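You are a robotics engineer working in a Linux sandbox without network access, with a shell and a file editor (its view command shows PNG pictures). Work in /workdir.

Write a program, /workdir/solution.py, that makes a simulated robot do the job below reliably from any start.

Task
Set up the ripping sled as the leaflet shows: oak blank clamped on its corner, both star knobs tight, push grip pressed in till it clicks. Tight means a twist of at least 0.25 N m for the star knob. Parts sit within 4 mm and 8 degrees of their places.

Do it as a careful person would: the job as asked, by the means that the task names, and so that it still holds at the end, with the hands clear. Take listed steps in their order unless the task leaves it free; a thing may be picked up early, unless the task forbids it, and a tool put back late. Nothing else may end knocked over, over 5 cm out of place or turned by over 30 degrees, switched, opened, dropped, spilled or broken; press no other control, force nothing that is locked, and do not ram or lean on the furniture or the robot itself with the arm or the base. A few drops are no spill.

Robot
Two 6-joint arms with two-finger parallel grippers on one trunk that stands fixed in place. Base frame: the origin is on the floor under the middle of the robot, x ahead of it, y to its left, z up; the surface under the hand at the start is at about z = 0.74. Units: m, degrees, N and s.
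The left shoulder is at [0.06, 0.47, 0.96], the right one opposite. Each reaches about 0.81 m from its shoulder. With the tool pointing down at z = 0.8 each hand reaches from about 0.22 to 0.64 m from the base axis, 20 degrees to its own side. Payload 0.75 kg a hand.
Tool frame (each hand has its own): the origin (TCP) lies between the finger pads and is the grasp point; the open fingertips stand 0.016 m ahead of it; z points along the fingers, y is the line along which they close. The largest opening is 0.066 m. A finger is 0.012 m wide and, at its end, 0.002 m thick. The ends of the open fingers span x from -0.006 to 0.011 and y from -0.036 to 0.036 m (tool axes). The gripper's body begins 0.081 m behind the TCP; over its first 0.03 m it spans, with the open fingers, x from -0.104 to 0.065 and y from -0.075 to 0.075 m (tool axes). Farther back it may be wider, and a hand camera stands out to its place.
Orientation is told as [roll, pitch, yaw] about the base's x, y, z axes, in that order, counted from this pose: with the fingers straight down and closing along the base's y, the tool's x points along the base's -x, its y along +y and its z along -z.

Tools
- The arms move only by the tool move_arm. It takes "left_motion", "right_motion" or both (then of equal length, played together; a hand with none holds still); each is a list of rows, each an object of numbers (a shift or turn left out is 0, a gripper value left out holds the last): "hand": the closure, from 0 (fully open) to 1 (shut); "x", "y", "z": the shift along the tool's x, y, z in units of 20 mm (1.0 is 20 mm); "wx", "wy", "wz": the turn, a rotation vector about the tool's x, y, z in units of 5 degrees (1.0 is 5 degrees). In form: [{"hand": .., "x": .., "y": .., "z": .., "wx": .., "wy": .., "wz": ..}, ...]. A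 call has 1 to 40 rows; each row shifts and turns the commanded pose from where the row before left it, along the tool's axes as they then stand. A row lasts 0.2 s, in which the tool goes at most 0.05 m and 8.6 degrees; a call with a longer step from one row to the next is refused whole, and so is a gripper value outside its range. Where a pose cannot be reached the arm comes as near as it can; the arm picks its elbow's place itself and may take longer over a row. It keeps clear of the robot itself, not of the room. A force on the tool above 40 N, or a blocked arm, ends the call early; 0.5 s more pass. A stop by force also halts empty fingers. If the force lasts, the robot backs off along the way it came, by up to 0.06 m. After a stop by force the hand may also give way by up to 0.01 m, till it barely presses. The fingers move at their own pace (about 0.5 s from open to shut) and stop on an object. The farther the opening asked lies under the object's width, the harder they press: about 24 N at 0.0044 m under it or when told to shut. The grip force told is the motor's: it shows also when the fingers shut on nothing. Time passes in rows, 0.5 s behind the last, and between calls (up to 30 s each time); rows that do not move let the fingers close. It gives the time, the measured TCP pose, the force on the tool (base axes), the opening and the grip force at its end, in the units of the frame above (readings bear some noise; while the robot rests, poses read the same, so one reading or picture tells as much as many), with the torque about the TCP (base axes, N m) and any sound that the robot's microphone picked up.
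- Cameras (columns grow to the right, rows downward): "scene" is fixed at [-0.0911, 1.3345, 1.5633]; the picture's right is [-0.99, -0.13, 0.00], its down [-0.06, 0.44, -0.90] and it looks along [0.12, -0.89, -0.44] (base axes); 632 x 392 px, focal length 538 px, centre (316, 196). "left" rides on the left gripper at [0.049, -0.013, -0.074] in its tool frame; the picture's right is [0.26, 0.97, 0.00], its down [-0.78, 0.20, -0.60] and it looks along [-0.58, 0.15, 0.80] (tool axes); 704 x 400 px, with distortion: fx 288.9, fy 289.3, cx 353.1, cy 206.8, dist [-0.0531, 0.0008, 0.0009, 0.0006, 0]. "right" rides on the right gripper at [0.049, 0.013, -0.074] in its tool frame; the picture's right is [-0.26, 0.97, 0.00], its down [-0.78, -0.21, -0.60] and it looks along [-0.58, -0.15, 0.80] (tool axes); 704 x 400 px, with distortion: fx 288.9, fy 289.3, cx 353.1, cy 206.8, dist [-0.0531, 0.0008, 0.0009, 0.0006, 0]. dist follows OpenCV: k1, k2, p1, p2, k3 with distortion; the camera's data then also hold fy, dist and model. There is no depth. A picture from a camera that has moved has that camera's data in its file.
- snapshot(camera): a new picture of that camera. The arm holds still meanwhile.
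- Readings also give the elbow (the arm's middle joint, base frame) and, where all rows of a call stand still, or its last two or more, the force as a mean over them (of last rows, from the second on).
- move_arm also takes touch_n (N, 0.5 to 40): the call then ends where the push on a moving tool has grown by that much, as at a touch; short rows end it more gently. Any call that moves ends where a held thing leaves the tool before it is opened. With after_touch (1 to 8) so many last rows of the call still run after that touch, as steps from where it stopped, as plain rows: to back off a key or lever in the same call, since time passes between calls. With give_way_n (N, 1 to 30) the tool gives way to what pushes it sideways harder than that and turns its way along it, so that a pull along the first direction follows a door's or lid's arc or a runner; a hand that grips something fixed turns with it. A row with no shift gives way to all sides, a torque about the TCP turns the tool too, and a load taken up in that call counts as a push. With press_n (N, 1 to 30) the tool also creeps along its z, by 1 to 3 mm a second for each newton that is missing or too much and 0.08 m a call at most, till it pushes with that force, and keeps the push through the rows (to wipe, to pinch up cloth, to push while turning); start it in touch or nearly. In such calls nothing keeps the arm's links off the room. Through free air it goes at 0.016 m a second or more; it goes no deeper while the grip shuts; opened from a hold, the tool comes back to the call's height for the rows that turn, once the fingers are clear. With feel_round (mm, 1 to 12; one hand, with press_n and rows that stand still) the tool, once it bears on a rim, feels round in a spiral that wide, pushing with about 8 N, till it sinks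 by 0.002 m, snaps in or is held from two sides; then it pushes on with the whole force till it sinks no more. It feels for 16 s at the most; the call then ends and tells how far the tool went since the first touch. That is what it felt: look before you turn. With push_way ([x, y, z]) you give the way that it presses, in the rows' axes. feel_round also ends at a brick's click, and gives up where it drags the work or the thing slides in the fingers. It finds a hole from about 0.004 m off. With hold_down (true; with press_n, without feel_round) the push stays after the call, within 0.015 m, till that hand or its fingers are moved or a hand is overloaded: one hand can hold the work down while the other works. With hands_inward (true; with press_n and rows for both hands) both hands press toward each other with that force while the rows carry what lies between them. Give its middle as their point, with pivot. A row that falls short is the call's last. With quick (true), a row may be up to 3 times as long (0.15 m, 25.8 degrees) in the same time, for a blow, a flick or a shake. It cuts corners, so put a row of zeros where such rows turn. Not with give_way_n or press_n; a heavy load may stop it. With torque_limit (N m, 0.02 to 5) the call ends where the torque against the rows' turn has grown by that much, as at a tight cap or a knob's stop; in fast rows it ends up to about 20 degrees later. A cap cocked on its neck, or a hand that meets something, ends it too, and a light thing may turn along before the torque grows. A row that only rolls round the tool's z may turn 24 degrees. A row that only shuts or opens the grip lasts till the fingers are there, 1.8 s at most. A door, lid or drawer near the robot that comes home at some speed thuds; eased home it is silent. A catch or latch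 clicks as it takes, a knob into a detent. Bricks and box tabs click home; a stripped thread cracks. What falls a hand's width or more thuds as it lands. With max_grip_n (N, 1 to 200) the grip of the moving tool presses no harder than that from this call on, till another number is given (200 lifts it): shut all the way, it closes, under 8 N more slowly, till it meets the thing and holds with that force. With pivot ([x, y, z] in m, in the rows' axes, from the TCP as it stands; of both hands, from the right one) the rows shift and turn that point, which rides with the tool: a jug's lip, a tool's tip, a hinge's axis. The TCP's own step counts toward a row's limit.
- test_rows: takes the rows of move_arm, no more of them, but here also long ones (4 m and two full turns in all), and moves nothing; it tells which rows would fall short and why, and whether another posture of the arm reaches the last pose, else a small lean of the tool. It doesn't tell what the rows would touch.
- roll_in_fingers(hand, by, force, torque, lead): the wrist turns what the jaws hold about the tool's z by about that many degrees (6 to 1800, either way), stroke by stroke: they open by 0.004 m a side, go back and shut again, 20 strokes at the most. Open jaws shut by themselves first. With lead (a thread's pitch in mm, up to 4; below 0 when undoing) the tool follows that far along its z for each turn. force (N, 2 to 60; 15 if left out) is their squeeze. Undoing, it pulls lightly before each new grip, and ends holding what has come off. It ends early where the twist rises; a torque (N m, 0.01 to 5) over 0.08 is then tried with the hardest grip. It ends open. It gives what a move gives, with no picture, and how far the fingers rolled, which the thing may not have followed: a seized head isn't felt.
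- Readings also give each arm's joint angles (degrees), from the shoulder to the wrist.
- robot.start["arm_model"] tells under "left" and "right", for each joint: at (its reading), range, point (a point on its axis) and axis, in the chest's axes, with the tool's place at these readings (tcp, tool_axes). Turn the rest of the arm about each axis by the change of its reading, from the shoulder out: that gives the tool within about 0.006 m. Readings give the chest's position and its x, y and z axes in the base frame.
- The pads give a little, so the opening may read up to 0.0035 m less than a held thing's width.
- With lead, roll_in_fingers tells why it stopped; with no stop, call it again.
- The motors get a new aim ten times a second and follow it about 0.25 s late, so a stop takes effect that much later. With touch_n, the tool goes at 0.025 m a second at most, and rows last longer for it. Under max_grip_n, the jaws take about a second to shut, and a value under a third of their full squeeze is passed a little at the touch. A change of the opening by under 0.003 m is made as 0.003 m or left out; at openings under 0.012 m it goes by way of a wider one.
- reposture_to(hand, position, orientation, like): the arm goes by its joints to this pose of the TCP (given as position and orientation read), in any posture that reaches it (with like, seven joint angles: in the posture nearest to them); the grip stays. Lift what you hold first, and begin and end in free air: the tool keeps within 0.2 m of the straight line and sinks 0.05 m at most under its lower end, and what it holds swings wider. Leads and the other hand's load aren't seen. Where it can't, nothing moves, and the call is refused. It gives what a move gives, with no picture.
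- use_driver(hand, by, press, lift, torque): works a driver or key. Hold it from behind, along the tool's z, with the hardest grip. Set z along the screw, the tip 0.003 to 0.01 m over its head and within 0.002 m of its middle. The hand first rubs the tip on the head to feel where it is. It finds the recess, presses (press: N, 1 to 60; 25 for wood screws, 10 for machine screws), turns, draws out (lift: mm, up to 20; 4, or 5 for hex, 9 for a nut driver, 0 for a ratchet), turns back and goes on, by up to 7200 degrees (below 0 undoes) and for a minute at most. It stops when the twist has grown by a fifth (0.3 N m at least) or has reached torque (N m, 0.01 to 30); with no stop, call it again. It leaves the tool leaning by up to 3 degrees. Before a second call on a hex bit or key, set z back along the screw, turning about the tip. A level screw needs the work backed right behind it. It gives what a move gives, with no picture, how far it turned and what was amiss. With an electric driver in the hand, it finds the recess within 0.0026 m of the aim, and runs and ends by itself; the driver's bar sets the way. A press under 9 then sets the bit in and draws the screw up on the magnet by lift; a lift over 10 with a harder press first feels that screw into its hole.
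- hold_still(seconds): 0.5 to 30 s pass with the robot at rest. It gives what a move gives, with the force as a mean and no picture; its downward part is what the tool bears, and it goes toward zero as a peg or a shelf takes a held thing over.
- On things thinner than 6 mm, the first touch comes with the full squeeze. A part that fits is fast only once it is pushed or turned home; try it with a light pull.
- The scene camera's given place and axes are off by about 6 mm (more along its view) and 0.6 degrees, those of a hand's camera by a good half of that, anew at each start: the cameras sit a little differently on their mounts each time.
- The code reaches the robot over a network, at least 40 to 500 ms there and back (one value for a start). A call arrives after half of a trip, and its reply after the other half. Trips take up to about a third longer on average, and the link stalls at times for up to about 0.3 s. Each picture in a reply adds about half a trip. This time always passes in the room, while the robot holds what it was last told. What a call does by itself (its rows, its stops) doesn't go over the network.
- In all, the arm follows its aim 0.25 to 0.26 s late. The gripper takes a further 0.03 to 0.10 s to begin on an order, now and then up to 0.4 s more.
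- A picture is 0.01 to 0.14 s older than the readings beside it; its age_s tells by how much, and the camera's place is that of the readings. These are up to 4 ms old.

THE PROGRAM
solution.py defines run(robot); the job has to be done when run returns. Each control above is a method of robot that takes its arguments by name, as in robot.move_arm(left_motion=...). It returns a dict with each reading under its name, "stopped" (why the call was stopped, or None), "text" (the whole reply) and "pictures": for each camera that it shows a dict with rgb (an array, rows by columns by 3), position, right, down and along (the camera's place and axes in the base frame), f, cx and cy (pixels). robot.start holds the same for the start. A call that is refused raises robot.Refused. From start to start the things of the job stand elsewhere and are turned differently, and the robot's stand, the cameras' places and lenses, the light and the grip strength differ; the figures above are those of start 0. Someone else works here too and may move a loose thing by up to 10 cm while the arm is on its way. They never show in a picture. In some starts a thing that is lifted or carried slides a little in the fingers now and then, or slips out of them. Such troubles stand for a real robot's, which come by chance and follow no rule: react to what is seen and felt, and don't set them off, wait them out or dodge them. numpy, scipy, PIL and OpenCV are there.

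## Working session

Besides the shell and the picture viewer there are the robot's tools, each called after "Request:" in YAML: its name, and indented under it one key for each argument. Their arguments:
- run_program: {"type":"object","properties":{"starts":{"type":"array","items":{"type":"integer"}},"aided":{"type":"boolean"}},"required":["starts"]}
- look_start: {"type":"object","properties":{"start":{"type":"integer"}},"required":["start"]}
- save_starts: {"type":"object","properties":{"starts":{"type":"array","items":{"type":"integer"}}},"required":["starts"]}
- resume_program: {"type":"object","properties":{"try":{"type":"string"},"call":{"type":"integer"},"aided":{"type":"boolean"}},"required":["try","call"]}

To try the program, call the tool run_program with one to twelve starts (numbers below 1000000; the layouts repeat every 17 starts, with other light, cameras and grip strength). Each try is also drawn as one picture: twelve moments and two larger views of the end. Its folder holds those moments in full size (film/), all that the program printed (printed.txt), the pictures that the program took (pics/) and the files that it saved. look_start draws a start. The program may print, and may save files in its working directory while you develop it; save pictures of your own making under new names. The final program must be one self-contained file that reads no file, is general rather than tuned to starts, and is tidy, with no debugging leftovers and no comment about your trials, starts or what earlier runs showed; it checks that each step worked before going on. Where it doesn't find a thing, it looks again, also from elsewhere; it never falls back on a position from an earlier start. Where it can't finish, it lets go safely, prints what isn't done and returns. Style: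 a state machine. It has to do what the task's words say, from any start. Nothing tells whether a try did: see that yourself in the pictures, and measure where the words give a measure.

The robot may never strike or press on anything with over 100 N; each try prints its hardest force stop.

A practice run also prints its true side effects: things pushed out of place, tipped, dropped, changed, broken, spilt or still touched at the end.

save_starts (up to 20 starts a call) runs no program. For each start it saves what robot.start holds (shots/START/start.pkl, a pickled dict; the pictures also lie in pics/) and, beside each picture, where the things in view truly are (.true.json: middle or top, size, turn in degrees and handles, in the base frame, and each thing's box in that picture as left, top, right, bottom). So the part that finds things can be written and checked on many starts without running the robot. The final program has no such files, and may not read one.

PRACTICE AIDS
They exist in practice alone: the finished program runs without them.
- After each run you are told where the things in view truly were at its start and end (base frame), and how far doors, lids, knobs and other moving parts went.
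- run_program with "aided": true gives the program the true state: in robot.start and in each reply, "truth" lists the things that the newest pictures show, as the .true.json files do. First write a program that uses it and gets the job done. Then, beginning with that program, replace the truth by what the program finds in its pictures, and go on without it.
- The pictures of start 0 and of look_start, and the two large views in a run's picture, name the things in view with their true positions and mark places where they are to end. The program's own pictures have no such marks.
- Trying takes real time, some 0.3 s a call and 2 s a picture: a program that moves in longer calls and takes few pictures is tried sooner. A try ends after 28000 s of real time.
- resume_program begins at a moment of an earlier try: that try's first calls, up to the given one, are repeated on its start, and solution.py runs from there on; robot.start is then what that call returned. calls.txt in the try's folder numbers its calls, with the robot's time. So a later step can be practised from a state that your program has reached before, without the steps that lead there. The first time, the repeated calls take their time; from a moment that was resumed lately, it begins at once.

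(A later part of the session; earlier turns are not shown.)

```bash
cd /workdir && cat src/l_job.py
```

```text
from k_hands import *


# ---------------------------------------------------------------- the job

def pair(kind, x, y, z, depth, **more):
    return [Seat(kind, x, side * y, z, depth, **more) for side in (1, -1)]


def leaflet():
    """The leaflet's steps in their order, each with its seats."""
    return [pair(VEE, -32, 70, -8, 8), pair(STOP, -32, 129, -14, 14), [Seat(GRIP, 38, 0, -12.8, 13)],
            pair(POST, 44, 70, -13, 13), [Seat(BLANK, -32, 0, 29, 30, roll=45)], pair(BAR, 10, 70, 50, 26),
            pair(WASHER, 10, 70, 66, 10, ease=4), pair(KNOB, 10, 70, 67.5, 8.5, ease=7.3, sweep=4)]


# Where to aim beside a seat's middle, try after try, in millimetres.
ROSETTE = mm((0, 0), (0, 0), (0, 1.3), (0, -1.3), (1.3, 0), (-1.3, 0))


class Job:
    """The state machine. Each state is a method that gives the next one."""

    MOST_TROUBLES = 10
    MOST_SEARCHES = 3
    MOST_STOPS = 12
    MOST_STATES = 900

    def __init__(self, robot):
        self.rig, self.steps = Hands(robot), leaflet()
        self.foreman = Foreman(self.rig, self.steps)
        self.plan, self.seat, self.seated, self.trouble, self.lost = Plan(), None, None, None, None
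        self.troubles = self.doubts = self.tries = self.searches = 0

    def run(self, state):
        for _ in range(self.MOST_STATES):
            say(state.__name__.upper(), "t", round(LOG.get("clock", 0)))  #dev
            keep(self, state)  #dev
            try:
                state = state()
            except (Trouble, ValueError) as trouble:
                say("TROUBLE", trouble, "" if isinstance(trouble, Trouble) else "CRASH" + traceback.format_exc())  #dev
                self.trouble, self.troubles = trouble, self.troubles + 1
                state = self.recover if self.troubles <= self.MOST_TROUBLES else None
            if state is None:
                break
        self.finish()

    def open_seats(self):
        return next(filter(None, ([seat for seat in step if not seat.done] for step in self.steps)), [])

    def survey(self):
        """Finds the sled, sets the arms by it, and finds the parts and what else stands on the table."""
        sights = self.rig.calibrate()
        self.rig.take_stock(sights)
        self.rig.map_table(sights)
        self.rig.fill_gaps(sights)
        return self.choose

    def choose(self):
        """Settles what is to be done next."""
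        seats, foreman = self.open_seats(), self.foreman
        if not seats:
            return None
        self.seat, self.tries = next((seat for seat in seats if seat.thing), seats[0]), 0
        if self.seat.thing:
            return self.click if self.seat.kind is GRIP else self.tighten if self.seat.tight else self.screw
        if max(foreman.stops.values(), default=0) > self.MOST_STOPS:
            self.trouble = f"no hand gets the {self.seat.kind.name} to its seat"
            return None
        if self.searches >= self.MOST_SEARCHES:
            return None
        if not self.rig.missing and not foreman.loose(self.seat.kind):
            self.rig.missing.append(Thing(self.seat.kind, self.rig.sled.pose))
        if self.rig.missing:
            return self.seek
        self.plan = foreman.rescue() or foreman.deliver(seats) or foreman.unblock(foreman.loose(self.seat.kind))
        if self.plan is None:
            self.plan = Plan()
            raise Lost(foreman.loose(self.seat.kind)[0])
        tell_plan(self.plan)  #dev
        return self.fetch

    def seek(self):
        """Looks for a part that is missing; one that isn't needed yet is looked for again when its turn comes."""
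        thing = self.rig.missing[0]
        if not self.rig.seek(thing.kind, thing.middle, self.searches) and thing.kind is self.seat.kind:
            self.searches += 1
            raise Trouble(f"the {thing.kind.name} isn't to be found")
        self.rig.missing.remove(thing)
        return self.choose

    def fetch(self):
        """Takes the part up."""
        plan = self.plan
        self.foreman.shunned.append(plan.thing.pose @ plan.hold.grasp)
        if self.rig.take(plan.thing, plan.hold, self.doubts > 1):
            self.doubts = 0
            return self.carry
        self.foreman.shunned.pop()
        self.doubts += 1
        return self.choose

    def carry(self):
        """Brings the part over its goal; plans anew if it has slid in the fingers or the sled has moved."""
        rig, plan = self.rig, self.plan
        thing, hold, sled = plan.thing, plan.hold, rig.sled.pose
        over = shift(z=plan.seat.depth if plan.seat else 0)
        sight = rig.hover(thing, hold, over @ plan.target)
        if plan.seat and thing.kind is not BLANK and rig.fix(sight, 21) is None:
            rig.regain(hold.arm)
            rig.hover(thing, hold, over @ rig.sled.pose @ inv(sled) @ plan.target)
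        if plan.seat:
            plan.target = rig.sled.pose @ inv(sled) @ plan.target
        slid = gap(hold.shut, inv(thing.local))
        if norm(slid[3:]) > 7 * DEG or norm(slid[:3]) > 5 * MM or norm(gap(sled, rig.sled.pose)[:2]) > 8 * MM:
            hold.grasp = hold.shut = inv(thing.local)
            hold.cost = 0.0
            planner, seats = self.foreman.planner(thing), self.foreman.seats(thing.kind)
            other = planner.way([hold], plan.seat) if plan.seat else planner.indirect([hold], seats[0])
            if other.hold:
                self.plan = other
                tell_plan(self.plan)  #dev
                return self.carry
        return self.insert if plan.seat else self.set_down

    def set_down(self):
        """Puts the part on the table, to be taken anew."""
        self.foreman.stops[self.plan.thing.kind] += 1
        self.rig.set_down(self.plan.thing, self.plan.hold, self.plan.target)
        return self.choose

    def insert(self):
        """Puts the part into its seat and lets go of it."""
        rig, plan = self.rig, self.plan
        thing, hold, self.seat = plan.thing, plan.hold, plan.seat
        self.seated, aside = inv(rig.sled.pose) @ plan.target, ROSETTE[self.tries % len(ROSETTE)]
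        self.tries, rig.link.clicked = self.tries + 1, False
        put_in = rig.start_thread if thing.kind is KNOB else rig.insert
        if not put_in(thing, hold, plan.seat, self.seated, aside) and not (thing.kind is GRIP and rig.link.clicked):
            if self.tries > len(ROSETTE):
                raise Trouble(f"the {thing.kind.name} doesn't go in")
            hold.arm.sync()
            hold.arm.glide(shift(z=plan.seat.depth + 0.01 + (plan.target - thing.pose)[2, 3]) @ hold.arm.pose(), 0.006)
            plan.target = rig.sled.pose @ self.seated
            return self.carry
        thing.place(thing.pose, rig.gauge)
        rig.withdraw(hold)
        if thing.kind is KNOB:
            self.seat.thing = thing
            return self.screw
        return self.check

    def check(self):
        """Looks whether the part sits in its seat; if it doesn't, it counts as loose again."""
        rig, plan = self.rig, self.plan
        clicked = plan.thing.kind is GRIP and rig.link.clicked
        if not rig.is_seated(plan.hold.arm, plan.thing, self.seated) and not clicked:
            raise Trouble(f"the {plan.thing.kind.name} isn't in its seat")
        self.seat.thing = plan.thing
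        return self.click if plan.thing.kind is GRIP and not clicked else self.tick

    def tick(self):
        """Ticks the seat off."""
        say("DONE", self.seat.kind.name)  #dev
        self.seat.done, self.foreman.shunned, self.foreman.stops = True, [], collections.Counter()
        self.troubles = self.searches = 0
        return self.choose

    def click(self):
        """Presses the push grip in till it clicks."""
        if not self.rig.push_home(self.seat.thing, self.seat):
            raise Trouble("the push grip hasn't clicked")
        return self.tick

    def take_knob(self):
        """Takes hold of the knob on its stud for a stroke; gives the hold, the stroke's angle and the knob's axis."""
        rig, seat = self.rig, self.seat
        if seat.stroke is None:
            seat.stroke = self.foreman.planner(seat.thing).stroke(seat)
            say("STROKE", seat.stroke[0].arm.side, seat.stroke[1] / DEG, float(seat.stroke[0].cost), "tilt", math.degrees(math.acos(-seat.stroke[0].grasp[2, 2])))  #dev
        hold, angle = seat.stroke
        return hold, angle, rig.regrip(seat.thing, hold, shift(z=max(seat.height, 0)) @ seat.pose)

    def screw(self):
        """Gives the knob one stroke."""
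        rig, seat = self.rig, self.seat
        hold, angle, point = self.take_knob()
        hold.arm.bear(2, point)
        went = rig.orbit(hold.arm, point, angle, 0.02, 2, **({"torque_limit": 0.2} if seat.height < 0.7 * PITCH else {}))
        seat.turned += went
        say("   turned", seat.turned / DEG)  #dev
        rig.release(hold)
        if seat.height < -seat.ease:
            raise Trouble("the star knob doesn't get tight")
        return self.tighten if went < angle - 4 * DEG else self.screw

    def tighten(self):
        """Turns the knob on till it is tight. The other knob, if that was tight before, is then tried once more."""
        rig, seat = self.rig, self.seat
        hold, _, point = self.take_knob()
        went, twist = rig.tighten(hold.arm, point)
        seat.turned += went
        say("   TWIST", twist, "after", went / DEG, "in all", seat.turned / DEG)  #dev
        rig.release(hold)
        if twist < 1.6 * TIGHT:
            return self.screw
        rig.leave()
        if seat.height > 3 * MM:
            raise Trouble("the star knob binds before it is down")
        for twin in self.steps[-1]:
            twin.done = twin.done and seat.tight
        seat.tight = True
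        return self.tick

    def recover(self):
        """Gets the hands free after a trouble."""
        rig = self.rig
        if len(rig.things) < 2:
            return self.survey
        self.lost = self.trouble.thing if isinstance(self.trouble, Lost) else None
        for arm in rig.arms:
            arm.sync()
            load, pinching = rig.load(arm), arm.hand > 0.9 and arm.width > 4 * MM
            if load and pinching and load is not self.lost:
                return self.put_aside
            if pinching:
                arm.grip(min(arm.width + 12 * MM, OPEN))
            self.lost = load or self.lost
        rig.leave()
        return self.write_off if self.lost else self.choose

    def put_aside(self):
        """Plans to set down the part that a hand still holds after a trouble."""
        thing, hold = self.plan.thing, self.plan.hold
        self.rig.bare[footprints([Thing(thing.kind, self.plan.target)], self.rig.table, 0.01)] = False
        self.rig.lift(thing, hold, 0.03)
        hold.grasp, hold.shut, hold.cost = inv(thing.local), inv(thing.local), 0.0
        plan = self.foreman.planner(thing).indirect([hold], self.foreman.seats(thing.kind)[0])
        self.plan, self.tries = plan if plan.hold else self.plan, 0
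        return self.carry

    def write_off(self):
        """Deals with a part that isn't where it was: one that fell right over its seat may have dropped into it."""
        rig, plan, lost = self.rig, self.plan, self.lost
        if lost.carrier in rig.arms and plan.seat and norm((lost.pose - plan.target)[:2, 3]) < 0.02:
            lost.place(lost.pose)
            self.seat, self.seated = plan.seat, inv(rig.sled.pose) @ plan.target
            return self.check
        for seat in self.foreman.seats(lost.kind):
            if seat.thing is lost:
                if seat.turned > 4 * math.pi:
                    return self.choose
                seat.thing, seat.done, seat.tight = None, False, False
        rig.miss(lost)
        return self.choose

    def finish(self):
        """Lets go of all, takes the hands away, and tells what isn't done."""
        rig = self.rig
        try:
            for arm in rig.arms:
                if rig.load(arm):
                    rig.lower(rig.load(arm), shift(z=rig.table), 0)
                    rig.load(arm).place(rig.load(arm).pose)
                if arm.hand > 0.9:
                    arm.grip(min(arm.width + 12 * MM, OPEN))
            rig.leave()
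            for arm in rig.arms:
                rig.park(arm)
        except Trouble as trouble:
            print("The hands couldn't be taken away:", trouble)
        undone = [seat.kind.name for step in self.steps for seat in step if not seat.done]
        print(f"Not done: {', '.join(undone)} ({self.trouble})" if undone else "The sled is set up.")


def run(robot):
    return debug(robot)  #dev
    job = Job(robot)
    job.run(job.survey)
```

```bash
cd /workdir && cat src/k_hands.py
```

```text
from j_rig import *


# ---------------------------------------------------------------- handling

TIGHT = 0.25


class Hands(Rig):
    """The motions that the job is made of."""

    def opening(self, hold, tool, most):
        """The widest opening, up to so much over the part's width, at which the hand can come and go."""
        poses = np.array([shift(*hold.way_out(tool) * way) @ tool for way in mm(0, 10, 22, 35)])
        widths = np.minimum(hold.width + np.arange(most, SLACK - MM, -4 * MM), OPEN)
        return max(widths, key=lambda width: min(self.space.gripper(poses, width).min(), 4 * MM))

    def approach(self, thing, hold, tool, sights=None):
        """Brings the open fingers to just short of a part, by a last look if there are earlier ones."""
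        arm, around = hold.arm, self.chart([thing])
        whole, self.space = self.space, around
        width, out = self.opening(hold, tool, 24 * MM), hold.way_out(tool)
        above = max((apply(thing.pose, thing.kind.cloud) - apply(tool, PAD)) @ UP) if out[2] == 1 else 0.02
        self.space = whole
        self.travel(arm, arm.joints(shift(*out * (above + 0.022)) @ tool)[0], width)
        arm.glide(shift(*out * 0.018) @ tool)
        self.space = around
        if sights:
            self.locate(thing, [self.look(arm)] + sights)
            tool = thing.pose @ hold.grasp
        arm.glide(shift(*out * MM) @ tool, 0.006)
        return tool

    def take(self, thing, hold, insist):
        """Takes a thing up; tells False, with nothing touched, if the hold doesn't suit the way it turns out to lie."""
        arm, planned = hold.arm, thing.pose @ hold.grasp
        self.use(arm)
        sights = self.view(arm, thing, planned[:3, :3])
        self.locate(thing, sights)
        tool = thing.pose @ hold.grasp
        before, now = strain(hold, self.chart([thing]), np.array([planned, tool]), Planner.LIFT)
        if now > before + 2 and not insist:
            return False
        tool = self.approach(thing, hold, tool, sights)
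        arm.settle(tool, PAD, MM, 1.3 * MM)
        if thing.kind is WASHER and apply(hold.grasp, PAD)[2] > 4.5 * MM:
            arm.bear(2, PAD)
        self.grasp(thing, hold)
        thing.place(self.in_fingers(thing, hold), arm)
        hold.width = hold.least
        self.lift(thing, hold, Planner.LIFT)
        return True

    def lift(self, thing, hold, height):
        """Lifts what the fingers hold; lets go again if that is too heavy to be the part."""
        arm, tool = hold.arm, hold.arm.pose()
        arm.glide(shift(z=height) @ tool)
        self.check_grip(thing, hold)
        if arm.slack()[1] < -2.25 * DEG:
            arm.glide(tool)
            thing.place(thing.pose)
            self.withdraw(hold)
            raise Lost(thing)

    def grasp(self, thing, hold):
        arm = hold.arm
        arm.grip(0)
        say("   grip", arm.width / MM, "of", hold.least / MM, "tool moved", gap(thing.pose @ hold.grasp, arm.pose()) / U6)  #dev
        if not hold.least - 4.5 * MM < arm.width < hold.width + 4 * MM:
            self.withdraw(hold)
            raise Trouble(f"the fingers missed the {thing.kind.name}")

    def in_fingers(self, thing, hold):
        """A thing's pose once the fingers have squared it up between them."""
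        pad = hold.arm.pose() @ shift(*PAD)
        off = gap(pad, thing.pose @ hold.grasp @ shift(*PAD)) * [1, 0, 1, 0, 1, 0]
        return pad @ nudge(off) @ inv(hold.shut @ shift(*PAD))

    def check_grip(self, thing, hold):
        if hold.arm.width < max(hold.width - 12 * MM, 4 * MM):
            raise Lost(thing)

    def release(self, hold):
        hold.arm.sync()
        hold.arm.grip(self.opening(hold, hold.arm.pose(), 12 * MM))

    def withdraw(self, hold):
        """Opens the fingers and takes them off the part."""
        self.release(hold)
        tool = hold.arm.pose()
        hold.arm.glide(shift(*hold.way_out(tool) * 0.035) @ tool, 0.01)
        self.remap()

    def hover(self, thing, hold, pose):
        """Brings a held part high over a pose, and looks how it sits in the fingers."""
        arm = hold.arm
        q, spare = arm.joints(np.array([shift(z=z) @ pose @ inv(thing.local) for z in mm(55, 40, 20)]))
        self.travel(arm, q[np.argmax(np.r_[spare[:-1] > 6 * MM, True])])
        self.check_grip(thing, hold)
        sight = self.look(arm)
        self.behold(thing, sight)
        return sight

    def lower(self, thing, goal, floor):
        """Lowers a held part, steering it gently, till it is so high over its goal or bears on something; gives its height."""
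        arm, aim = thing.carrier, apply(goal, thing.kind.middle)
        while thing.middle[2] > aim[2] + floor:
            before, askew = thing.middle, rotvec(goal[:3, :3] @ thing.pose[:3, :3].T)
            aside = unit((aim - before)[:2]) * np.clip(norm((aim - before)[:2]) - 0.7 * MM, 0, 1.2 * MM)
            turn = frame(rot(unit(askew) * np.clip(norm(askew) - 0.7 * DEG, 0, DEG)))
            down = min(4 * MM, before[2] - aim[2] - floor + 2 * MM)
            arm.follow([shift(*before + [*aside, -down]) @ turn @ shift(*-before) @ arm.pose()], 0.003)
            if thing.middle[2] > before[2] - MM:
                arm.bear(4, thing.local[:3, 3])
            say("      lower", (thing.middle - aim) / MM, gap(goal, thing.pose)[3:] / DEG, arm.slack() / DEG)  #dev
            if thing.middle[2] > before[2] - MM:
                break
        return thing.middle[2] - aim[2]

    def set_down(self, thing, hold, target):
        """Puts a held thing on the table."""
        arm = hold.arm
        arm.glide(shift(z=6 * MM) @ target @ inv(thing.local), 0.008)
        arm.settle(shift(z=4 * MM) @ target @ inv(thing.local), PAD, 2 * MM, 3 * MM, 3)
        height = self.lower(thing, target, -3 * MM)
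        say("   set down", gap(target, thing.pose) / U6)  #dev
        if height > 5 * MM:
            raise Trouble("the spot on the table isn't free")
        thing.place(shift(*(thing.middle - apply(target, thing.kind.middle))[:2]) @ target)
        self.withdraw(hold)

    def enter(self, thing, hold, seat, seated, aside):
        """Lines a held part up over its seat, which is given in the sled's frame, and starts it in; gives that in the room."""
        arm, goal, over = hold.arm, self.sled.pose @ seated, shift(*aside, seat.depth + 7 * MM)
        for _ in range(3):
            arm.glide(over @ goal @ inv(thing.local), 0.008)
            self.check_grip(thing, hold)
            goal = self.observe(thing, seated)
            if norm(gap(over @ goal, thing.pose) / [1, 1, 2, 12, 12, 12]) < 6 * MM:
                break
        mouth = shift(*aside, seat.depth) @ goal
        arm.settle(mouth @ inv(thing.local), thing.local[:3, 3], 0.4 * MM, 1.5 * MM, 9, 3 * MM)
        arm.drop(thing.pose[2, 3] - mouth[2, 3] + 1.5 * MM)
        say("   entered", (thing.pose - mouth)[:3, 3] / MM)  #dev
        return shift(*aside) @ goal

    def insert(self, thing, hold, seat, seated, aside):
        """Puts a held part into its seat; tells whether it went far enough in to be let go."""
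        arm, enough = hold.arm, min(seat.depth - 3.5 * MM, 6 * MM)
        goal = self.enter(thing, hold, seat, seated, aside)
        if self.lower(thing, goal, seat.ease - MM) > enough and thing.kind not in (WASHER, BLANK):
            arm.feel(8, 3)
            self.gauge.loosen(3 * MM, DEG)
            say("   felt", (thing.middle - apply(goal, thing.kind.middle)) / MM)  #dev
            self.lower(thing, shift(*(thing.pose - goal)[:2, 3]) @ goal, seat.ease - MM)
        self.check_grip(thing, hold)
        goal = self.observe(thing, seated)
        off = thing.middle - apply(goal, thing.kind.middle)
        say("   IN" if off[2] < enough else "   NOT IN", off / MM, gap(goal, thing.pose)[3:] / DEG)  #dev
        if thing.kind is BLANK and off[2] < enough:
            arm.settle(goal @ inv(thing.local), thing.local[:3, 3], 1.2 * MM, 2 * MM, 4)
        self.park(self.other(arm))
        return off[2] < enough

    def start_thread(self, thing, hold, seat, seated, aside):
        """Sets a held knob on its stud and turns it with a light push; tells whether the thread has caught it."""
        arm, point = hold.arm, apply(thing.local, mm(0, 0, 18))
        goal = self.enter(thing, hold, seat, seated, aside)
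        self.lower(thing, goal, seat.depth)
        arm.bear(3, point)
        say("   bears", (thing.pose - goal)[:3, 3] / MM)  #dev
        seat.turned = self.orbit(arm, point, 60 * DEG, 0.01, 3)
        say("   threaded", (thing.pose - goal)[:3, 3] / MM)  #dev
        if arm.is_held(point):
            return True
        self.orbit(arm, point, -seat.turned - 8 * DEG, 0.01)
        return False

    def push_home(self, thing, seat):
        """Presses on the top of a seated part with the shut fingertips till it clicks; tells whether it did."""
        self.remap(thing)
        top, pushes = apply(self.sled.pose @ seat.pose, [0, 0, thing.kind.cloud[:, 2].max()]), []
        tips = mm((-1.3, 0, 16), (8.4, 0, 16))
        for arm, yaw, tilt in itertools.product(self.arms, circle(12), np.arange(-48, 49, 6) * DEG):
            turn = rot_z(heading(top - arm.shoulder) + yaw) @ rot_y(tilt) @ DOWN
            point = tips[(tips @ turn[2]).argmin()] if tilt else tips.mean(0)
            hold = Hold(arm, thing.kind, inv(thing.pose) @ frame(turn, top - turn @ point), 0.0, 0)
            hold.cost = strain(hold, self.space, thing.pose @ hold.grasp, 0.04) + 2 * abs(math.sin(yaw))
            pushes.append((hold, point))
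        hold, point = min(pushes, key=lambda push: push[0].cost)
        if hold.cost == np.inf:
            raise Trouble(f"no hand can press on the {thing.kind.name}")
        arm = hold.arm
        self.use(arm)
        self.locate(thing, self.view(arm, thing, (thing.pose @ hold.grasp)[:3, :3]))
        tool = thing.pose @ hold.grasp
        self.travel(arm, arm.joints(shift(z=0.025) @ tool)[0], 0.0)
        arm.glide(shift(z=4 * MM) @ tool, 0.006)
        arm.settle(shift(z=3 * MM) @ tool, point, 0.8 * MM, 2 * MM)
        arm.glide(shift(z=-MM) @ tool, 0.003)
        self.link.clicked = False
        for force in (4, 8, 13, 18, 24, 30, 34):
            arm.bear(force, point)
            off = apply(arm.pose(), point) - apply(tool, point)
            say("   push", force, off / MM, np.array(arm.readings["wrist_force"]))  #dev
            if self.link.clicked or norm(off[:2]) > 7 * MM:
                break
        arm.sync()
        arm.glide(shift(z=0.03) @ arm.pose())
        self.gauge.loosen(2 * MM, DEG)
        return self.link.clicked

    def orbit(self, arm, point, angle, pace, force=0, **options):
        """Turns the hand clockwise round the upright through a point of it; gives how far it went before any stop."""
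        done = 0.0
        while abs(angle - done) > 3 * DEG:
            step = float(np.clip(angle - done, -65 * DEG, 65 * DEG))
            start, axis = arm.pose(), shift(*apply(arm.pose(), point))
            poses = [axis @ frame(rot_z(-a)) @ inv(axis) @ start for a in np.linspace(0, step, 8)[1:]]
            stopped = arm.follow(poses, pace, force, **options)
            went = -rotvec(arm.pose()[:3, :3] @ start[:3, :3].T)[2]
            say("      orbit", went / DEG, (apply(arm.pose(), point) - axis[:3, 3]) / MM, arm.slack() / DEG, "twist", self.twist(arm, point), stopped and self.link.reply["stopped"][:90])  #dev
            done += went
            if stopped or abs(went) < abs(step) / 2 or self.twist(arm, point) > 1.3 * TIGHT:
                break
        return done

    def twist(self, arm, point):
        """The torque against a clockwise turn round the upright through a point of the tool."""
        lever = arm.pose()[:3, :3] @ point
        return float(arm.readings["ft_torque"][2] - np.cross(lever, arm.readings["wrist_force"])[2])

    def spot_knob(self, thing, sights, rise):
        """Sets the place of a knob on its stud by pictures, given how sure its height is; tells whether it is there."""
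        pose = thing.pose
        starts = [pose @ frame(rot_z(a)) for a in np.arange(0, 60, 15) * DEG]
        match = best(lay_over(KNOB, start, resting(KNOB, start, 2, 10, rise, 0.5), sights, bodies(self.things, thing),
                              (6, 4, 2, 1.2, 0.8)) for start in starts)
        say("   knob", match.score, match.count, gap(pose, match.pose)[:3] / MM)  #dev
        shown("knob", (KNOB, match.pose))  #dev
        if match.merit > 0.42:
            thing.place(frame(pose[:3, :3], match.pose[:3, 3]), self.gauge)
        return match.merit > 0.42

    def regrip(self, thing, hold, seated):
        """Takes a knob on its stud anew, which is given in the sled's frame; gives the knob's axis as a point of the tool."""
        arm, pose = hold.arm, self.sled.pose @ seated
        pose[:2, 3] = thing.pose[:2, 3]
        tool, axis = pose @ hold.grasp, shift(*pose[:3, 3])
        thing.place(pose, self.gauge)
        back = rotvec(tool[:3, :3] @ arm.pose()[:3, :3].T)[2] % (2 * math.pi)
        off = gap(axis @ frame(rot_z(back)) @ inv(axis) @ arm.pose(), tool)
        near = norm(off[:3]) < 6 * MM and norm(off[3:]) < 6 * DEG and back < 270 * DEG
        if near:
            arm.follow([axis @ frame(rot_z(a - back)) @ inv(axis) @ tool for a in np.linspace(0, back, 25)[1:]], 0.03)
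        if not near or not self.spot_knob(thing, [self.look(arm)], 0.8):
            self.leave()
            self.use(arm)
            sights = self.view(arm, thing, tool[:3, :3])
            if self.fix(sights[0], 21) is None:
                self.regain(arm)
            thing.place(self.sled.pose @ seated, self.gauge)
            if not (self.spot_knob(thing, sights, 0.8) or self.spot_knob(thing, self.tour(arm, thing.middle, CLOSE_VIEWS), 3)):
                raise Lost(thing)
            self.approach(thing, hold, thing.pose @ hold.grasp)
            self.spot_knob(thing, [self.look(arm)], 0.8)
        arm.settle(thing.pose @ hold.grasp, PAD, MM, 1.5 * MM, 4)
        self.grasp(thing, hold)
        return apply(inv(arm.pose()), apply(self.in_fingers(thing, hold), mm(0, 0, 18)))

    def tighten(self, arm, point):
        """Turns a knob on by small steps, bearing down so that the sled stays; gives how far, and the most twist held."""
        arm.bear(8, point)
        turned, twists, held = 0.0, [0.0], 0.0
        while len(twists) < 15 and held < 2 * TIGHT:
            turned += self.orbit(arm, point, 3.5 * DEG, 0.005, 8)
            twists.append(self.twist(arm, point))
            held = max(held, min(twists[-2:]))
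        return turned, held

    def leave(self):
        """Lifts both hands clear of whatever they are close to."""
        self.remap()
        for arm in self.arms:
            if self.space.gripper(arm.pose(), arm.width) < 12 * MM:
                arm.glide(shift(z=0.035) @ arm.pose(), 0.01)
```

```bash
cd /workdir && cat src/j_rig.py
```

```text
from i_plan import *


# ---------------------------------------------------------------- the robot at the table

TABLE = 0.74
LOOK = unit([0, -0.42, 1])
# Views for the left arm: the spot from a middle, the camera's distance, and the tool's swing, tilt and roll.
SLED_VIEWS = [(0, 0, 0.3, 0, 0, 0), (0, 0, 0.24, 30, 15, -60), (0, 0, 0.24, -30, 15, 60), (0, 0, 0.22, 0, 35, 0),
              (0, 0, 0.27, 0, 10, 100)]
TABLE_VIEWS = [(-0.18, 0.04, 0.32, 0, 0, -45), (-0.22, 0.2, 0.32, 0, -20, -20), (-0.17, 0.33, 0.32, 0, -10, 10),
               (0, 0.3, 0.32, 0, 0, 60), (0.02, 0.36, 0.32, 0, 25, 0), (0.18, 0.36, 0.32, 0, 15, 0),
               (0.18, 0.2, 0.32, 30, 15, -30), (0.17, 0, 0.32, 0, 20, -30)]
CLOSE_VIEWS = [(0, 0, 0.18, 0, 15, -60), (0, 0, 0.18, 0, 15, 50)]
NEAR_VIEWS = [(0, 0, 0.3, 0, 0, -70), (0, 0, 0.27, 0, 10, 0), (0, 0, 0.3, 0, 0, 70)]


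class Lost(Trouble):
    """A thing that isn't where it was thought to be."""

    def __init__(self, thing):
        super().__init__(f"the {thing.kind.name} isn't where it was")
        self.thing = thing


def upright(turn):
    """The tool's turn with its tilt taken out."""
    axis = np.cross(turn[:, 2], -UP)
    return rot(unit(axis) * math.atan2(norm(axis), -turn[2, 2])) @ turn


class Rig:
    """Both arms and what they know of the table: how they get about, and how they look at things."""

    def __init__(self, robot):
        self.link = Link(robot)
        self.arms = self.link.arms
        self.table, self.gauge, self.sled, self.things, self.missing = TABLE, None, None, [], []
        self.clutter = np.full(Space.X.shape, 0.18, np.float32)
        self.bare = np.zeros(Space.X.shape, bool)
        self.remap()

    # ------------------------------------------------------------ getting about

    def chart(self, but=(), extra=()):
        standing = [thing for thing in self.things if thing.carrier not in self.arms and thing not in but]
        return Space(self.table, self.clutter, self.bare, bodies(standing) + list(extra))

    def remap(self, *but):
        self.space = self.chart(but)

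    def other(self, arm):
        return self.arms[1 - self.arms.index(arm)]

    def load(self, arm):
        return next((thing for thing in self.things if thing.carrier is arm), None)

    def hull(self, arm):
        """Points all over the gripper and what it holds."""
        load = self.load(arm)
        return np.vstack([BODY_SKIN, *on_fingers(FINGER_SKIN, arm.width if load else OPEN)]
                         + ([apply(load.local, load.kind.cloud[::5])] if load else []))

    def travel(self, arm, goal, width=None):
        """Goes to these joint readings, over all that stands in the way."""
        points, ways = self.hull(arm), []
        if width is not None:
            arm.hand = 1 - width / OPEN
        for lifts in sorted(itertools.product((0, 4, 8, 14, 22), repeat=2), key=sum):
            corners = [arm.q] + [q - [0, lift * DEG, 0, 0, 0, 0] for q, lift in zip((arm.q, goal), lifts) if lift] + [goal]
            poses = arm.pose(np.vstack([np.linspace(a, b, 3 + int(np.abs(a - b).max() / 0.04))
                                        for a, b in zip(corners, corners[1:])]))
            height = (poses[:, 2, :3] @ points.T).min(1) + poses[:, 2, 3] - self.table
            clear = np.minimum(self.space.clear(poses, points), height - 0.06)
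            along = np.r_[0, np.cumsum(np.linalg.norm(np.diff(poses[:, :3] @ [0.08, 0, 0, 1], axis=0), axis=1))]
            need = np.minimum(np.minimum(clear[0] + 0.3 * along, clear[-1] + 0.3 * (along[-1] - along)), 0.03)
            ways.append(((clear - need).min() - sum(lifts) * 0.05 * MM, corners))
            if (clear - need).min() > -3 * MM:
                break
        if max(way[0] for way in ways) < -6 * MM: say("   tight travel", max(way[0] for way in ways) / MM)  #dev
        arm.move(*max(ways, key=lambda way: way[0])[1][1:])

    def park(self, arm):
        goal = arm.joints(frame(rot_z(-0.3 * arm.sign) @ DOWN, arm.shoulder + [0.27, 0.02 * arm.sign, 0.09]))[0]
        if np.abs(goal - arm.q).max() > 0.12:
            self.travel(arm, goal)

    def use(self, arm):
        """Readies one arm for work, and gets the other out of its way."""
        self.remap()
        self.park(self.other(arm))
        arm.sync()

    def vantage(self, arm, point, distance, turn):
        """Joint readings at which the camera looks at a point from about so far, the tool turned about like this."""
        options = np.array(list(itertools.product(range(-40, 41, 10), range(-30, 51, 10), (1, 1.2, 1.45, 1.75))))
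        outward = rot_z(heading(point - arm.shoulder))
        poses = np.tile(np.eye(4), (len(options), 1, 1))
        poses[:, :3, :3] = outward @ spin(1, -options[:, 1] * DEG) @ outward.T @ spin(2, options[:, 0] * DEG) @ turn
        ahead = arm.seat[:3, 3] + distance * options[:, 2:] * (arm.seat[:3, :3] @ LOOK)
        poses[:, :3, 3] = point - (poses[:, :3, :3] @ ahead[..., None])[..., 0]
        q, spare = arm.joints(poses)
        fine = (spare > 0.01) & (arm.room(q) > 8 * DEG) & (self.space.clear(poses, self.hull(arm)) > 0.018)
        cost = (((options - [0, 0, 1]) / [20, 10, 0.12]) ** 2).sum(1)
        return q[fine][cost[fine].argmin()] if fine.any() else None

    # ------------------------------------------------------------ looking

    def look(self, arm):
        picture = self.link.call("snapshot", camera=arm.side)["pictures"][arm.side]
        LOG["pics"].append(dict(n=LOG["count"], side=arm.side, q=arm.q, w=arm.width, cam=arm.camera(), seat=arm.seat, tool=arm.pose(), truth=self.link.reply.get("truth"), tag="", items=[], things=[(t.kind.name, t.pose) for t in self.things], jpg=cv2.imencode(".jpg", np.asarray(picture["rgb"])[..., ::-1], [cv2.IMWRITE_JPEG_QUALITY, 96, cv2.IMWRITE_JPEG_SAMPLING_FACTOR, cv2.IMWRITE_JPEG_SAMPLING_FACTOR_444])[1], meta={k: v for k, v in picture.items() if k != "rgb"}))  #dev
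        return Sight(arm, picture).mask()

    def tour(self, arm, middle, views, spin_by=0):
        """Takes these views round a point, as far as the arm can."""
        sights, side = [], -arm.sign
        for x, y, distance, swing, tilt, roll in views:
            point = middle + [x, side * y, 0]
            turn = rot_z(heading(point - arm.shoulder) + side * swing * DEG) @ rot_y(-tilt * DEG) @ DOWN
            q = self.vantage(arm, point, distance, turn @ rot_z(side * (roll + spin_by) * DEG))
            if q is not None:
                self.travel(arm, q, None if self.load(arm) else OPEN)
                sights.append(self.look(arm))
        return sights

    def view(self, arm, thing, turn):
        """Pictures of a resting thing from close by: of its middle, or of both ends of a long one."""
        sights, half = [], thing.kind.cloud[:, 1].max() * thing.pose[:3, 1] * 0.8
        for point in [thing.middle + half, thing.middle - half] if thing.kind is BLANK else [thing.middle]:
            q = self.vantage(arm, point, 0.165, upright(turn))
            if q is not None:
                self.travel(arm, q, OPEN)
                sights.insert(0, self.look(arm))
        sights = sights or self.tour(arm, thing.middle, NEAR_VIEWS[1:2])
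        if not sights:
            raise Trouble(f"there is no way to look at the {thing.kind.name}")
        return sights

    def assembly(self):
        """The sled and the parts that sit snugly in it, as one shape."""
        shape = Shape()
        shape.join(SLED.shape, np.eye(4), 1)
        for thing in self.things:
            if thing.snug:
                shape.join(thing.kind.shape, thing.local, 3)
        return shape

    def lock(self, sight, reach):
        """The sled's match in a picture, within so many millimetres of its place; None if it isn't plain to see."""
        cov, shape, pose = 4 * self.gauge.doubt(sight), self.assembly(), self.sled.pose
        others = bodies([thing for thing in self.things if not thing.snug], self.sled)
        others.append((GRIPPER, self.other(sight.arm).pose()))
        match = fit([(sight.view, sight.camera, others)], shape, pose, cov, (5, 3, 2, 1.2, 0.8, 0.8))
        if reach and match.count > 20 and (match.score < 0.64 or cov[3, 3] > DEG ** 2):
            wide = roam(sight, shape, pose, cov + spread(5, 5, 0, 0, 0, 3), others, reach)
            say("   roamed", match.score, "->", wide.score, wide.count, gap(pose, wide.pose) / U6)  #dev
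            match = wide if wide.merit > max(match.merit + 0.04, 0.56) and wide.count > 80 else match
        say("   sled", match.score, match.count, gap(pose, match.pose) / U6)  #dev
        return match if match.merit > 0.54 else None

    def fix(self, sight, reach=0):
        """Corrects the sled's place and the arm's errors by a picture; gives the sled's pose as that one shows it."""
        self.gauge.loosen(0.5 * MM, 0.2 * DEG)
        match = self.lock(sight, reach)
        if match is None:
            return None
        shown("fix", (SLED, match.pose))  #dev
        moved = gap(self.sled.pose, match.pose)
        if norm(moved[:2]) > 3 * MM or abs(moved[5]) > DEG:
            self.gauge.loosen(norm(moved[:2]), abs(moved[5]))
        seen = inv(sight.camera) @ match.pose
        self.gauge.learn([(sight.arm, sight.q, seen, match.info)])
        return sight.camera @ seen

    def regain(self, arm):
        """Finds the sled again from farther off."""
        for view in NEAR_VIEWS:
            for sight in self.tour(arm, self.sled.pose[:3, 3], [view]):
                if self.fix(sight, 42) is not None:
                    return self.remap()
                match = find_sled(sight, self.assembly(), self.table, spread(20, 20, 1, 0.3, 0.3, 8))
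                if match.score > 0.58 and match.count > 150:
                    self.gauge.move(match.pose)
                    self.fix(sight)
                    return self.remap()
        raise Trouble("the sled isn't to be seen")

    def locate(self, thing, sights):
        """Sets a resting thing's pose by pictures from close by, the newest first."""
        kind, others, widths = thing.kind, bodies(self.things, thing), (6, 4, 2, 1.2, 0.8)
        square = squared(kind, thing.pose, self.table)
        prior = thing.pose if square is None else square
        shifts = np.array([shift(x, y) for x in np.arange(-9, 10, 3) * MM for y in np.arange(-9, 10, 3) * MM])
        scores = scan(sights[0].view, kind.shape, inv(sights[0].camera) @ prior, inv(prior) @ shifts @ prior, 9)
        starts, match = [prior] + peaks(scores, shifts @ prior, 2, 4 * MM), NO_MATCH
        if square is not None:
            match = best(lay_over(kind, start, resting(kind, start, 3, 4, 0.5, 0.2), sights, others, widths) for start in starts)
        if kind.leans or match.score < 0.66:
            askew = best(lay_over(kind, start, resting(kind, start, 3, 4, 3, 6), sights, others, widths)
                         for start in starts + [thing.pose])
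            say("   askew", match.score, askew.score, gap(prior, askew.pose) / U6)  #dev
            match = askew if askew.merit > match.merit + 0.04 else match
        say("   locate", kind.name, match.score, match.sureness, match.count, gap(prior, match.pose) / U6)  #dev
        shown("locate", (kind, match.pose))  #dev
        newest = lay_over(kind, match.pose, spread(1, 1, 1, 1, 1, 1), sights[:1], others, (1.2, 0.8))
        if match.sureness < 0.38 or newest.count > 30 and newest.score < 0.3:
            raise Lost(thing)
        thing.place(match.pose, thing.carrier)

    def behold(self, thing, sight):
        """Sets a held thing's pose in the fingers by a picture."""
        kind, others, prior = thing.kind, bodies(self.things, thing), thing.pose
        pad = inv(thing.local) @ shift(*PAD)
        cov = adjoint(pad) @ spread(1.2, 0.6, 1.2, 2, 5, 2) @ adjoint(pad).T
        slides = np.array([pad @ frame(rot_y(a * DEG), mm(x, 0, z)) @ inv(pad)
                           for a in range(-36, 37, 6) for x in range(-12, 13, 3) for z in range(-9, 13, 3)])
        scores = scan(sight.view, kind.shape, inv(sight.camera) @ prior, slides, 11, 100)
        stayed, *slid = [lay_over(kind, prior @ slide, cov, [sight], others, (6, 4, 2, 1.2, 0.8, 0.8))
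                         for slide in [np.eye(4)] + peaks(scores, slides, 3, 4 * MM)]
        least = np.clip(0.58, stayed.score + 0.1, stayed.score + 0.17)
        match = best([stayed] + [match for match in slid if match.score > least and match.evidence > stayed.evidence + 10])
        say("   behold" if match is stayed else "   SLID", kind.name, match.score, match.count, gap(prior @ pad, match.pose @ pad) / U6, [round(m.score, 2) for m in [stayed] + slid])  #dev
        shown("behold", (kind, match.pose))  #dev
        if match.merit > 0.42:
            thing.place(match.pose, thing.carrier)

    def witness(self, thing, goal):
        """Sets a long held thing's pose by the other hand's picture of its end and the sled, which it hides from its own."""
        holder, arm, reach = thing.carrier, self.other(thing.carrier), thing.kind.cloud[:, 1].max()
        end = min(apply(goal, [(0, reach, 0), (0, -reach, 0)]), key=lambda point: norm(point - arm.shoulder))
        hand = [(GRIPPER, holder.pose())]
        self.space = self.chart(extra=hand + [(thing.kind.shape, thing.pose)])
        arm.sync()
        for sight in self.tour(arm, end, [(0, 0, 0.18, 0, 0, -45)]):
            sled = self.fix(sight, 21)
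            if sled is None:
                self.regain(arm)
                break
            match = best(lay_over(thing.kind, thing.pose @ shift(y=y), spread(2, 3, 2, 1.5, 2, 1.5), [sight],
                                  bodies(self.things, thing) + hand, (6, 4, 2, 1.2, 0.8, 0.8)) for y in mm(0, -5, 5, -10, 10))
            say("   witness", match.score, match.count, gap(thing.pose, match.pose) / U6, "z", (match.pose - thing.pose)[:3, 3] / MM)  #dev
            shown("witness", (thing.kind, match.pose))  #dev
            if match.merit > 0.5:
                thing.place(self.sled.pose @ inv(sled) @ match.pose, holder)
        self.remap()

    def observe(self, thing, seated):
        """Looks at a held part and its seat, which is given in the sled's frame; gives the seat as the hand will find it."""
        sight, sled = self.look(thing.carrier), None
        self.behold(thing, sight)
        if thing.kind is BLANK:
            self.witness(thing, self.sled.pose @ seated)
        else:
            sled = self.fix(sight, 9)
        return (self.sled.pose if sled is None else sled) @ seated

    def is_seated(self, arm, thing, seated):
        """Looks at a part that was let go in its seat, which is given in the sled's frame, and notes where it truly is."""
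        self.use(arm)
        kind, sights = thing.kind, self.view(arm, thing, arm.pose()[:3, :3])
        if self.fix(sights[0], 21) is None:
            self.regain(arm)
        fell = norm(gap(self.sled.pose @ seated, thing.pose)[:3]) > 12 * MM
        for again in (True,) if fell else (False, True):
            sights = sights + self.tour(arm, thing.middle, CLOSE_VIEWS) if again else sights
            goal, others = self.sled.pose @ seated, bodies(self.things, thing)
            snug = lay_over(kind, goal, resting(kind, goal, 0.7, 2, 0.3, 0.5), sights, others, (3, 2, 1.2, 0.8))
            free = best(lay_over(kind, start, spread(2, 2, 2, 4, 4, 4), sights, others, (6, 4, 2, 1.2, 0.8))
                        for start in (goal, thing.pose, shift(z=8 * MM) @ goal))
            say("   SEATED?", kind.name, snug.score, snug.count, gap(goal, snug.pose) / U6, "free", free.score, gap(goal, free.pose) / U6)  #dev
            shown("seated", (kind, (snug if snug.merit > free.merit - 0.1 else free).pose))  #dev
            for match in (snug, free):
                off = gap(goal, match.pose)
                if match.merit > max(0.42, free.merit - 0.1) and norm(off[:3]) < 3.2 * MM and norm(off[3:]) < 7 * DEG:
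                    thing.place(match.pose, self.gauge, kind in (VEE, STOP, GRIP, POST, BLANK))
                    return True
            if free.merit > (0.45 if again else max(0.58, snug.merit + 0.22)):
                thing.place(free.pose)
                return False
        raise Lost(thing)

    # ------------------------------------------------------------ looking round

    def overview(self, arm):
        """A picture that shows the sled, and the sled's pose in it."""
        for x, y in ((0.48, 0), (0.45, 0.15), (0.45, -0.15), (0.6, 0), (0.35, 0)):
            for sight in self.tour(arm, np.array([x, y, self.table]), [(0, 0, 0.39, 0, 0, -45)]):
                match = find_sled(sight, SLED.shape, self.table, spread(20, 20, 15, 4, 4, 8))
                if match.score > 0.66 and match.count > 250:
                    return sight, match.pose
        raise Trouble("the sled isn't to be seen")

    def calibrate(self):
        """Finds the sled, and from views of it, how far the arms and their cameras are from their readings."""
        sightings, taken = [], []
        for arm in self.arms:
            self.use(arm)
            first, pose = self.overview(arm)
            if arm is self.arms[0]:
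                level = frame(rot_z(heading(pose[:3, 0])), [*pose[:2, 3], self.table]) @ SLED.rests[0]
                self.gauge = Gauge(self.arms, level)
                self.sled = Thing(SLED, level, self.gauge)
                self.things = [self.sled]
                self.clutter[np.hypot(Space.X - level[0, 3], Space.Y - level[1, 3]) < 0.33] = 0.1
                self.remap()
            sights = [first] + self.tour(arm, self.sled.pose[:3, 3], SLED_VIEWS)
            arm.seat, score = find_mount([sight.unmask().view for sight in sights[:3]], arm.width, arm.seat)
            say("mount", arm.side, score)  #dev
            count = 0
            for sight in sights:
                match = self.lock(sight.mask(), 42)
                if match and match.score > 0.68 and match.count > 60:
                    sightings.append((arm, sight.q, inv(sight.camera) @ match.pose, match.info))
                    self.gauge.learn(sightings, afresh=True)
                    count += 1
            if count < 3 or score < 0.55:
                raise Trouble(f"the {arm.side} camera couldn't be set by the sled")
            taken += sights + self.tour(arm, self.sled.pose[:3, 3], TABLE_VIEWS)
        for sight in taken:
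            match = self.lock(sight, 0) if all(sight.q is not q for _, q, _, _ in sightings) else None
            if match and match.score > 0.72 and match.count > 150:
                sightings.append((sight.arm, sight.q, inv(sight.camera) @ match.pose, match.info))
        self.gauge.learn(sightings, afresh=True)
        self.gauge.anchor()
        self.table = (self.sled.pose @ inv(SLED.rests[0]))[2, 3]
        say("errors", [arm.errors[5:11] / DEG for arm in self.arms], "sled", self.sled.pose[:3, 3] / MM)  #dev
        return taken

    def lacking(self, kind):
        return kind.count - sum(thing.kind is kind for thing in self.things)

    def take_stock(self, sights):
        """Adds the things that these pictures show on the table and that aren't known yet."""
        for kind in KINDS:
            seeds = seeds_for(kind, sights, self.table, self.things, self.lacking(kind))
            self.things += find(kind, seeds, sights, self.things, self.lacking(kind))

    def map_table(self, sights):
        """Notes what else stands on the table, and the bare table among the kit."""
        heights, bare = carve(sights, self.table, self.things)
        self.clutter = heights * ~(footprints(self.things, self.table, 0.012) & (heights < 0.03))
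        among = np.zeros(heights.shape, np.uint8)
        corners = np.argwhere(footprints(self.things, self.table, 0.008))[:, ::-1].astype(np.int32)
        cv2.fillConvexPoly(among, cv2.convexHull(corners), 1)
        self.bare = (bare | footprints(self.things[1:], self.table, 0.012)) & (cv2.dilate(among, np.ones((13, 13))) > 0)
        self.remap()

    def ground(self):
        """The table with the known things on it."""
        return Space(self.table, np.zeros_like(self.clutter), self.bare, bodies(self.things), True)

    def suspects(self, kind, spot, reach, sights):
        """The places within so far of a spot where the pictures hint at a thing of this kind, the likeliest first."""
        ground, turns, places = self.ground(), lies(kind), []
        tiles = [spot + [x, y, 0] for x, y in itertools.product(np.arange(-12, 13) * 0.1, repeat=2) if math.hypot(x, y) <= reach]
        away = cv2.distanceTransform(np.uint8(~self.bare), cv2.DIST_L2, 3) * Space.CELL
        guesses = [fallen(kind, turns, tile, 48 * MM, sights, ground, False) for tile in tiles
                   if PLATFORM[0] < tile[0] < 0.86 and abs(tile[1]) < 0.8 and away[Space.cells(tile)] < 0.22]
        poses = peaks(*map(np.concatenate, zip(*guesses)), 50, 8 * MM) if guesses else []

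        def promise(match):
            middle = apply(match.pose, kind.middle)
            return match.sureness - 0.3 * min(norm(middle - spot), 0.3) - 0.1 * (self.clutter[Space.cells(middle)] > 0.04)

        for match in sorted(likeliest(kind, poses, 7, sights, ground, self.things), key=promise, reverse=True):
            middle = apply(match.pose, kind.middle)
            if match.sureness > 0.34 and all(norm(middle - place) > 0.025 for place in places):
                say("   suspect", match.sureness, middle / MM, "lying", kind.lying(match.pose))  #dev
                places.append(middle)
        return places

    def miss(self, thing):
        """Takes a thing off the map and puts it on the list of those to look for."""
        thing.place(thing.pose)
        self.things.remove(thing)
        self.missing.append(thing)

    def recheck(self, spot, sights):
        """Misses the loose parts near a spot that aren't in their places in these pictures."""
        for thing in [thing for thing in self.things if thing.kind.pinches and not thing.carrier]:
            if norm(thing.middle - spot) < 0.06 + thing.kind.radius:
                match = lay_over(thing.kind, thing.pose, resting(thing.kind, thing.pose, 3, 5, 1.5, 3), sights,
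                                 bodies(self.things, thing), (6, 4, 2, 1.2, 0.8))
                say("   recheck", thing.kind.name, match.sureness, match.count)  #dev
                if match.count > 150 and match.sureness < 0.33:
                    self.miss(thing)

    def examine(self, kind, spot, reach, least):
        """Looks from close by for a thing of this kind within so far of a spot, however it lies; tells if it is there."""
        arm = min(self.arms, key=lambda arm: norm(arm.shoulder - spot))
        self.use(arm)
        sights = self.tour(arm, spot, [(0, 0, 0.15 + kind.radius, 0, 10, roll) for roll in (-75, 0, 75)])
        self.recheck(spot, sights)
        match = pick_out(kind, spot, reach, sights, self.ground(), self.things)
        say("   examined", match.sureness, match.merit, apply(match.pose, kind.middle) / MM, "lying", kind.lying(match.pose), "up", match.pose[2, :3])  #dev
        if sights: shown("examine", (kind, match.pose))  #dev
        thing = Thing(kind, match.pose)
        if match.sureness < least + 0.08 * (self.clutter[Space.cells(thing.middle)] > 0.012):
            return False
        self.things.append(thing)
        self.clutter[footprints([thing], self.table, 0.015)] = 0
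        return True

    def fill_gaps(self, sights):
        """Has a closer look where the survey's pictures hint at a part that is still lacking."""
        for kind in KINDS:
            places = self.suspects(kind, self.sled.pose[:3, 3], 1.2, sights) if kind.pinches and self.lacking(kind) else []
            for place in places[:3]:
                if self.lacking(kind):
                    self.examine(kind, place, 28 * MM, 0.5)

    def seek(self, kind, spot, rounds):
        """Looks for a missing thing round the spot where it was last, and then all over the table; less choosy each round."""
        sights, seen, least, sled = [], [], 0.46 - 0.025 * rounds, self.sled.pose[:3, 3]
        spot = np.r_[spot[:2], self.table]
        near, far = sorted(self.arms, key=lambda arm: norm(arm.shoulder - spot))
        for arms, point, views, reach in (([near], spot, NEAR_VIEWS, 0.15), ([far], spot, NEAR_VIEWS, 0.45),
                                          ([near, far], sled, TABLE_VIEWS, 1.2)):
            for arm in arms:
                self.use(arm)
                sights += self.tour(arm, point, views, (0, 35, -35)[rounds % 3])
            places = [place for place in self.suspects(kind, spot, reach, sights)
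                      if all(norm(place - other) > 0.025 for other in seen)][:4 if point is sled else 2]
            if any(self.examine(kind, place, 28 * MM, least) for place in places):
                return True
            if not seen and self.examine(kind, spot, 72 * MM, least):
                return True
            seen += places + [spot]
        return False
```

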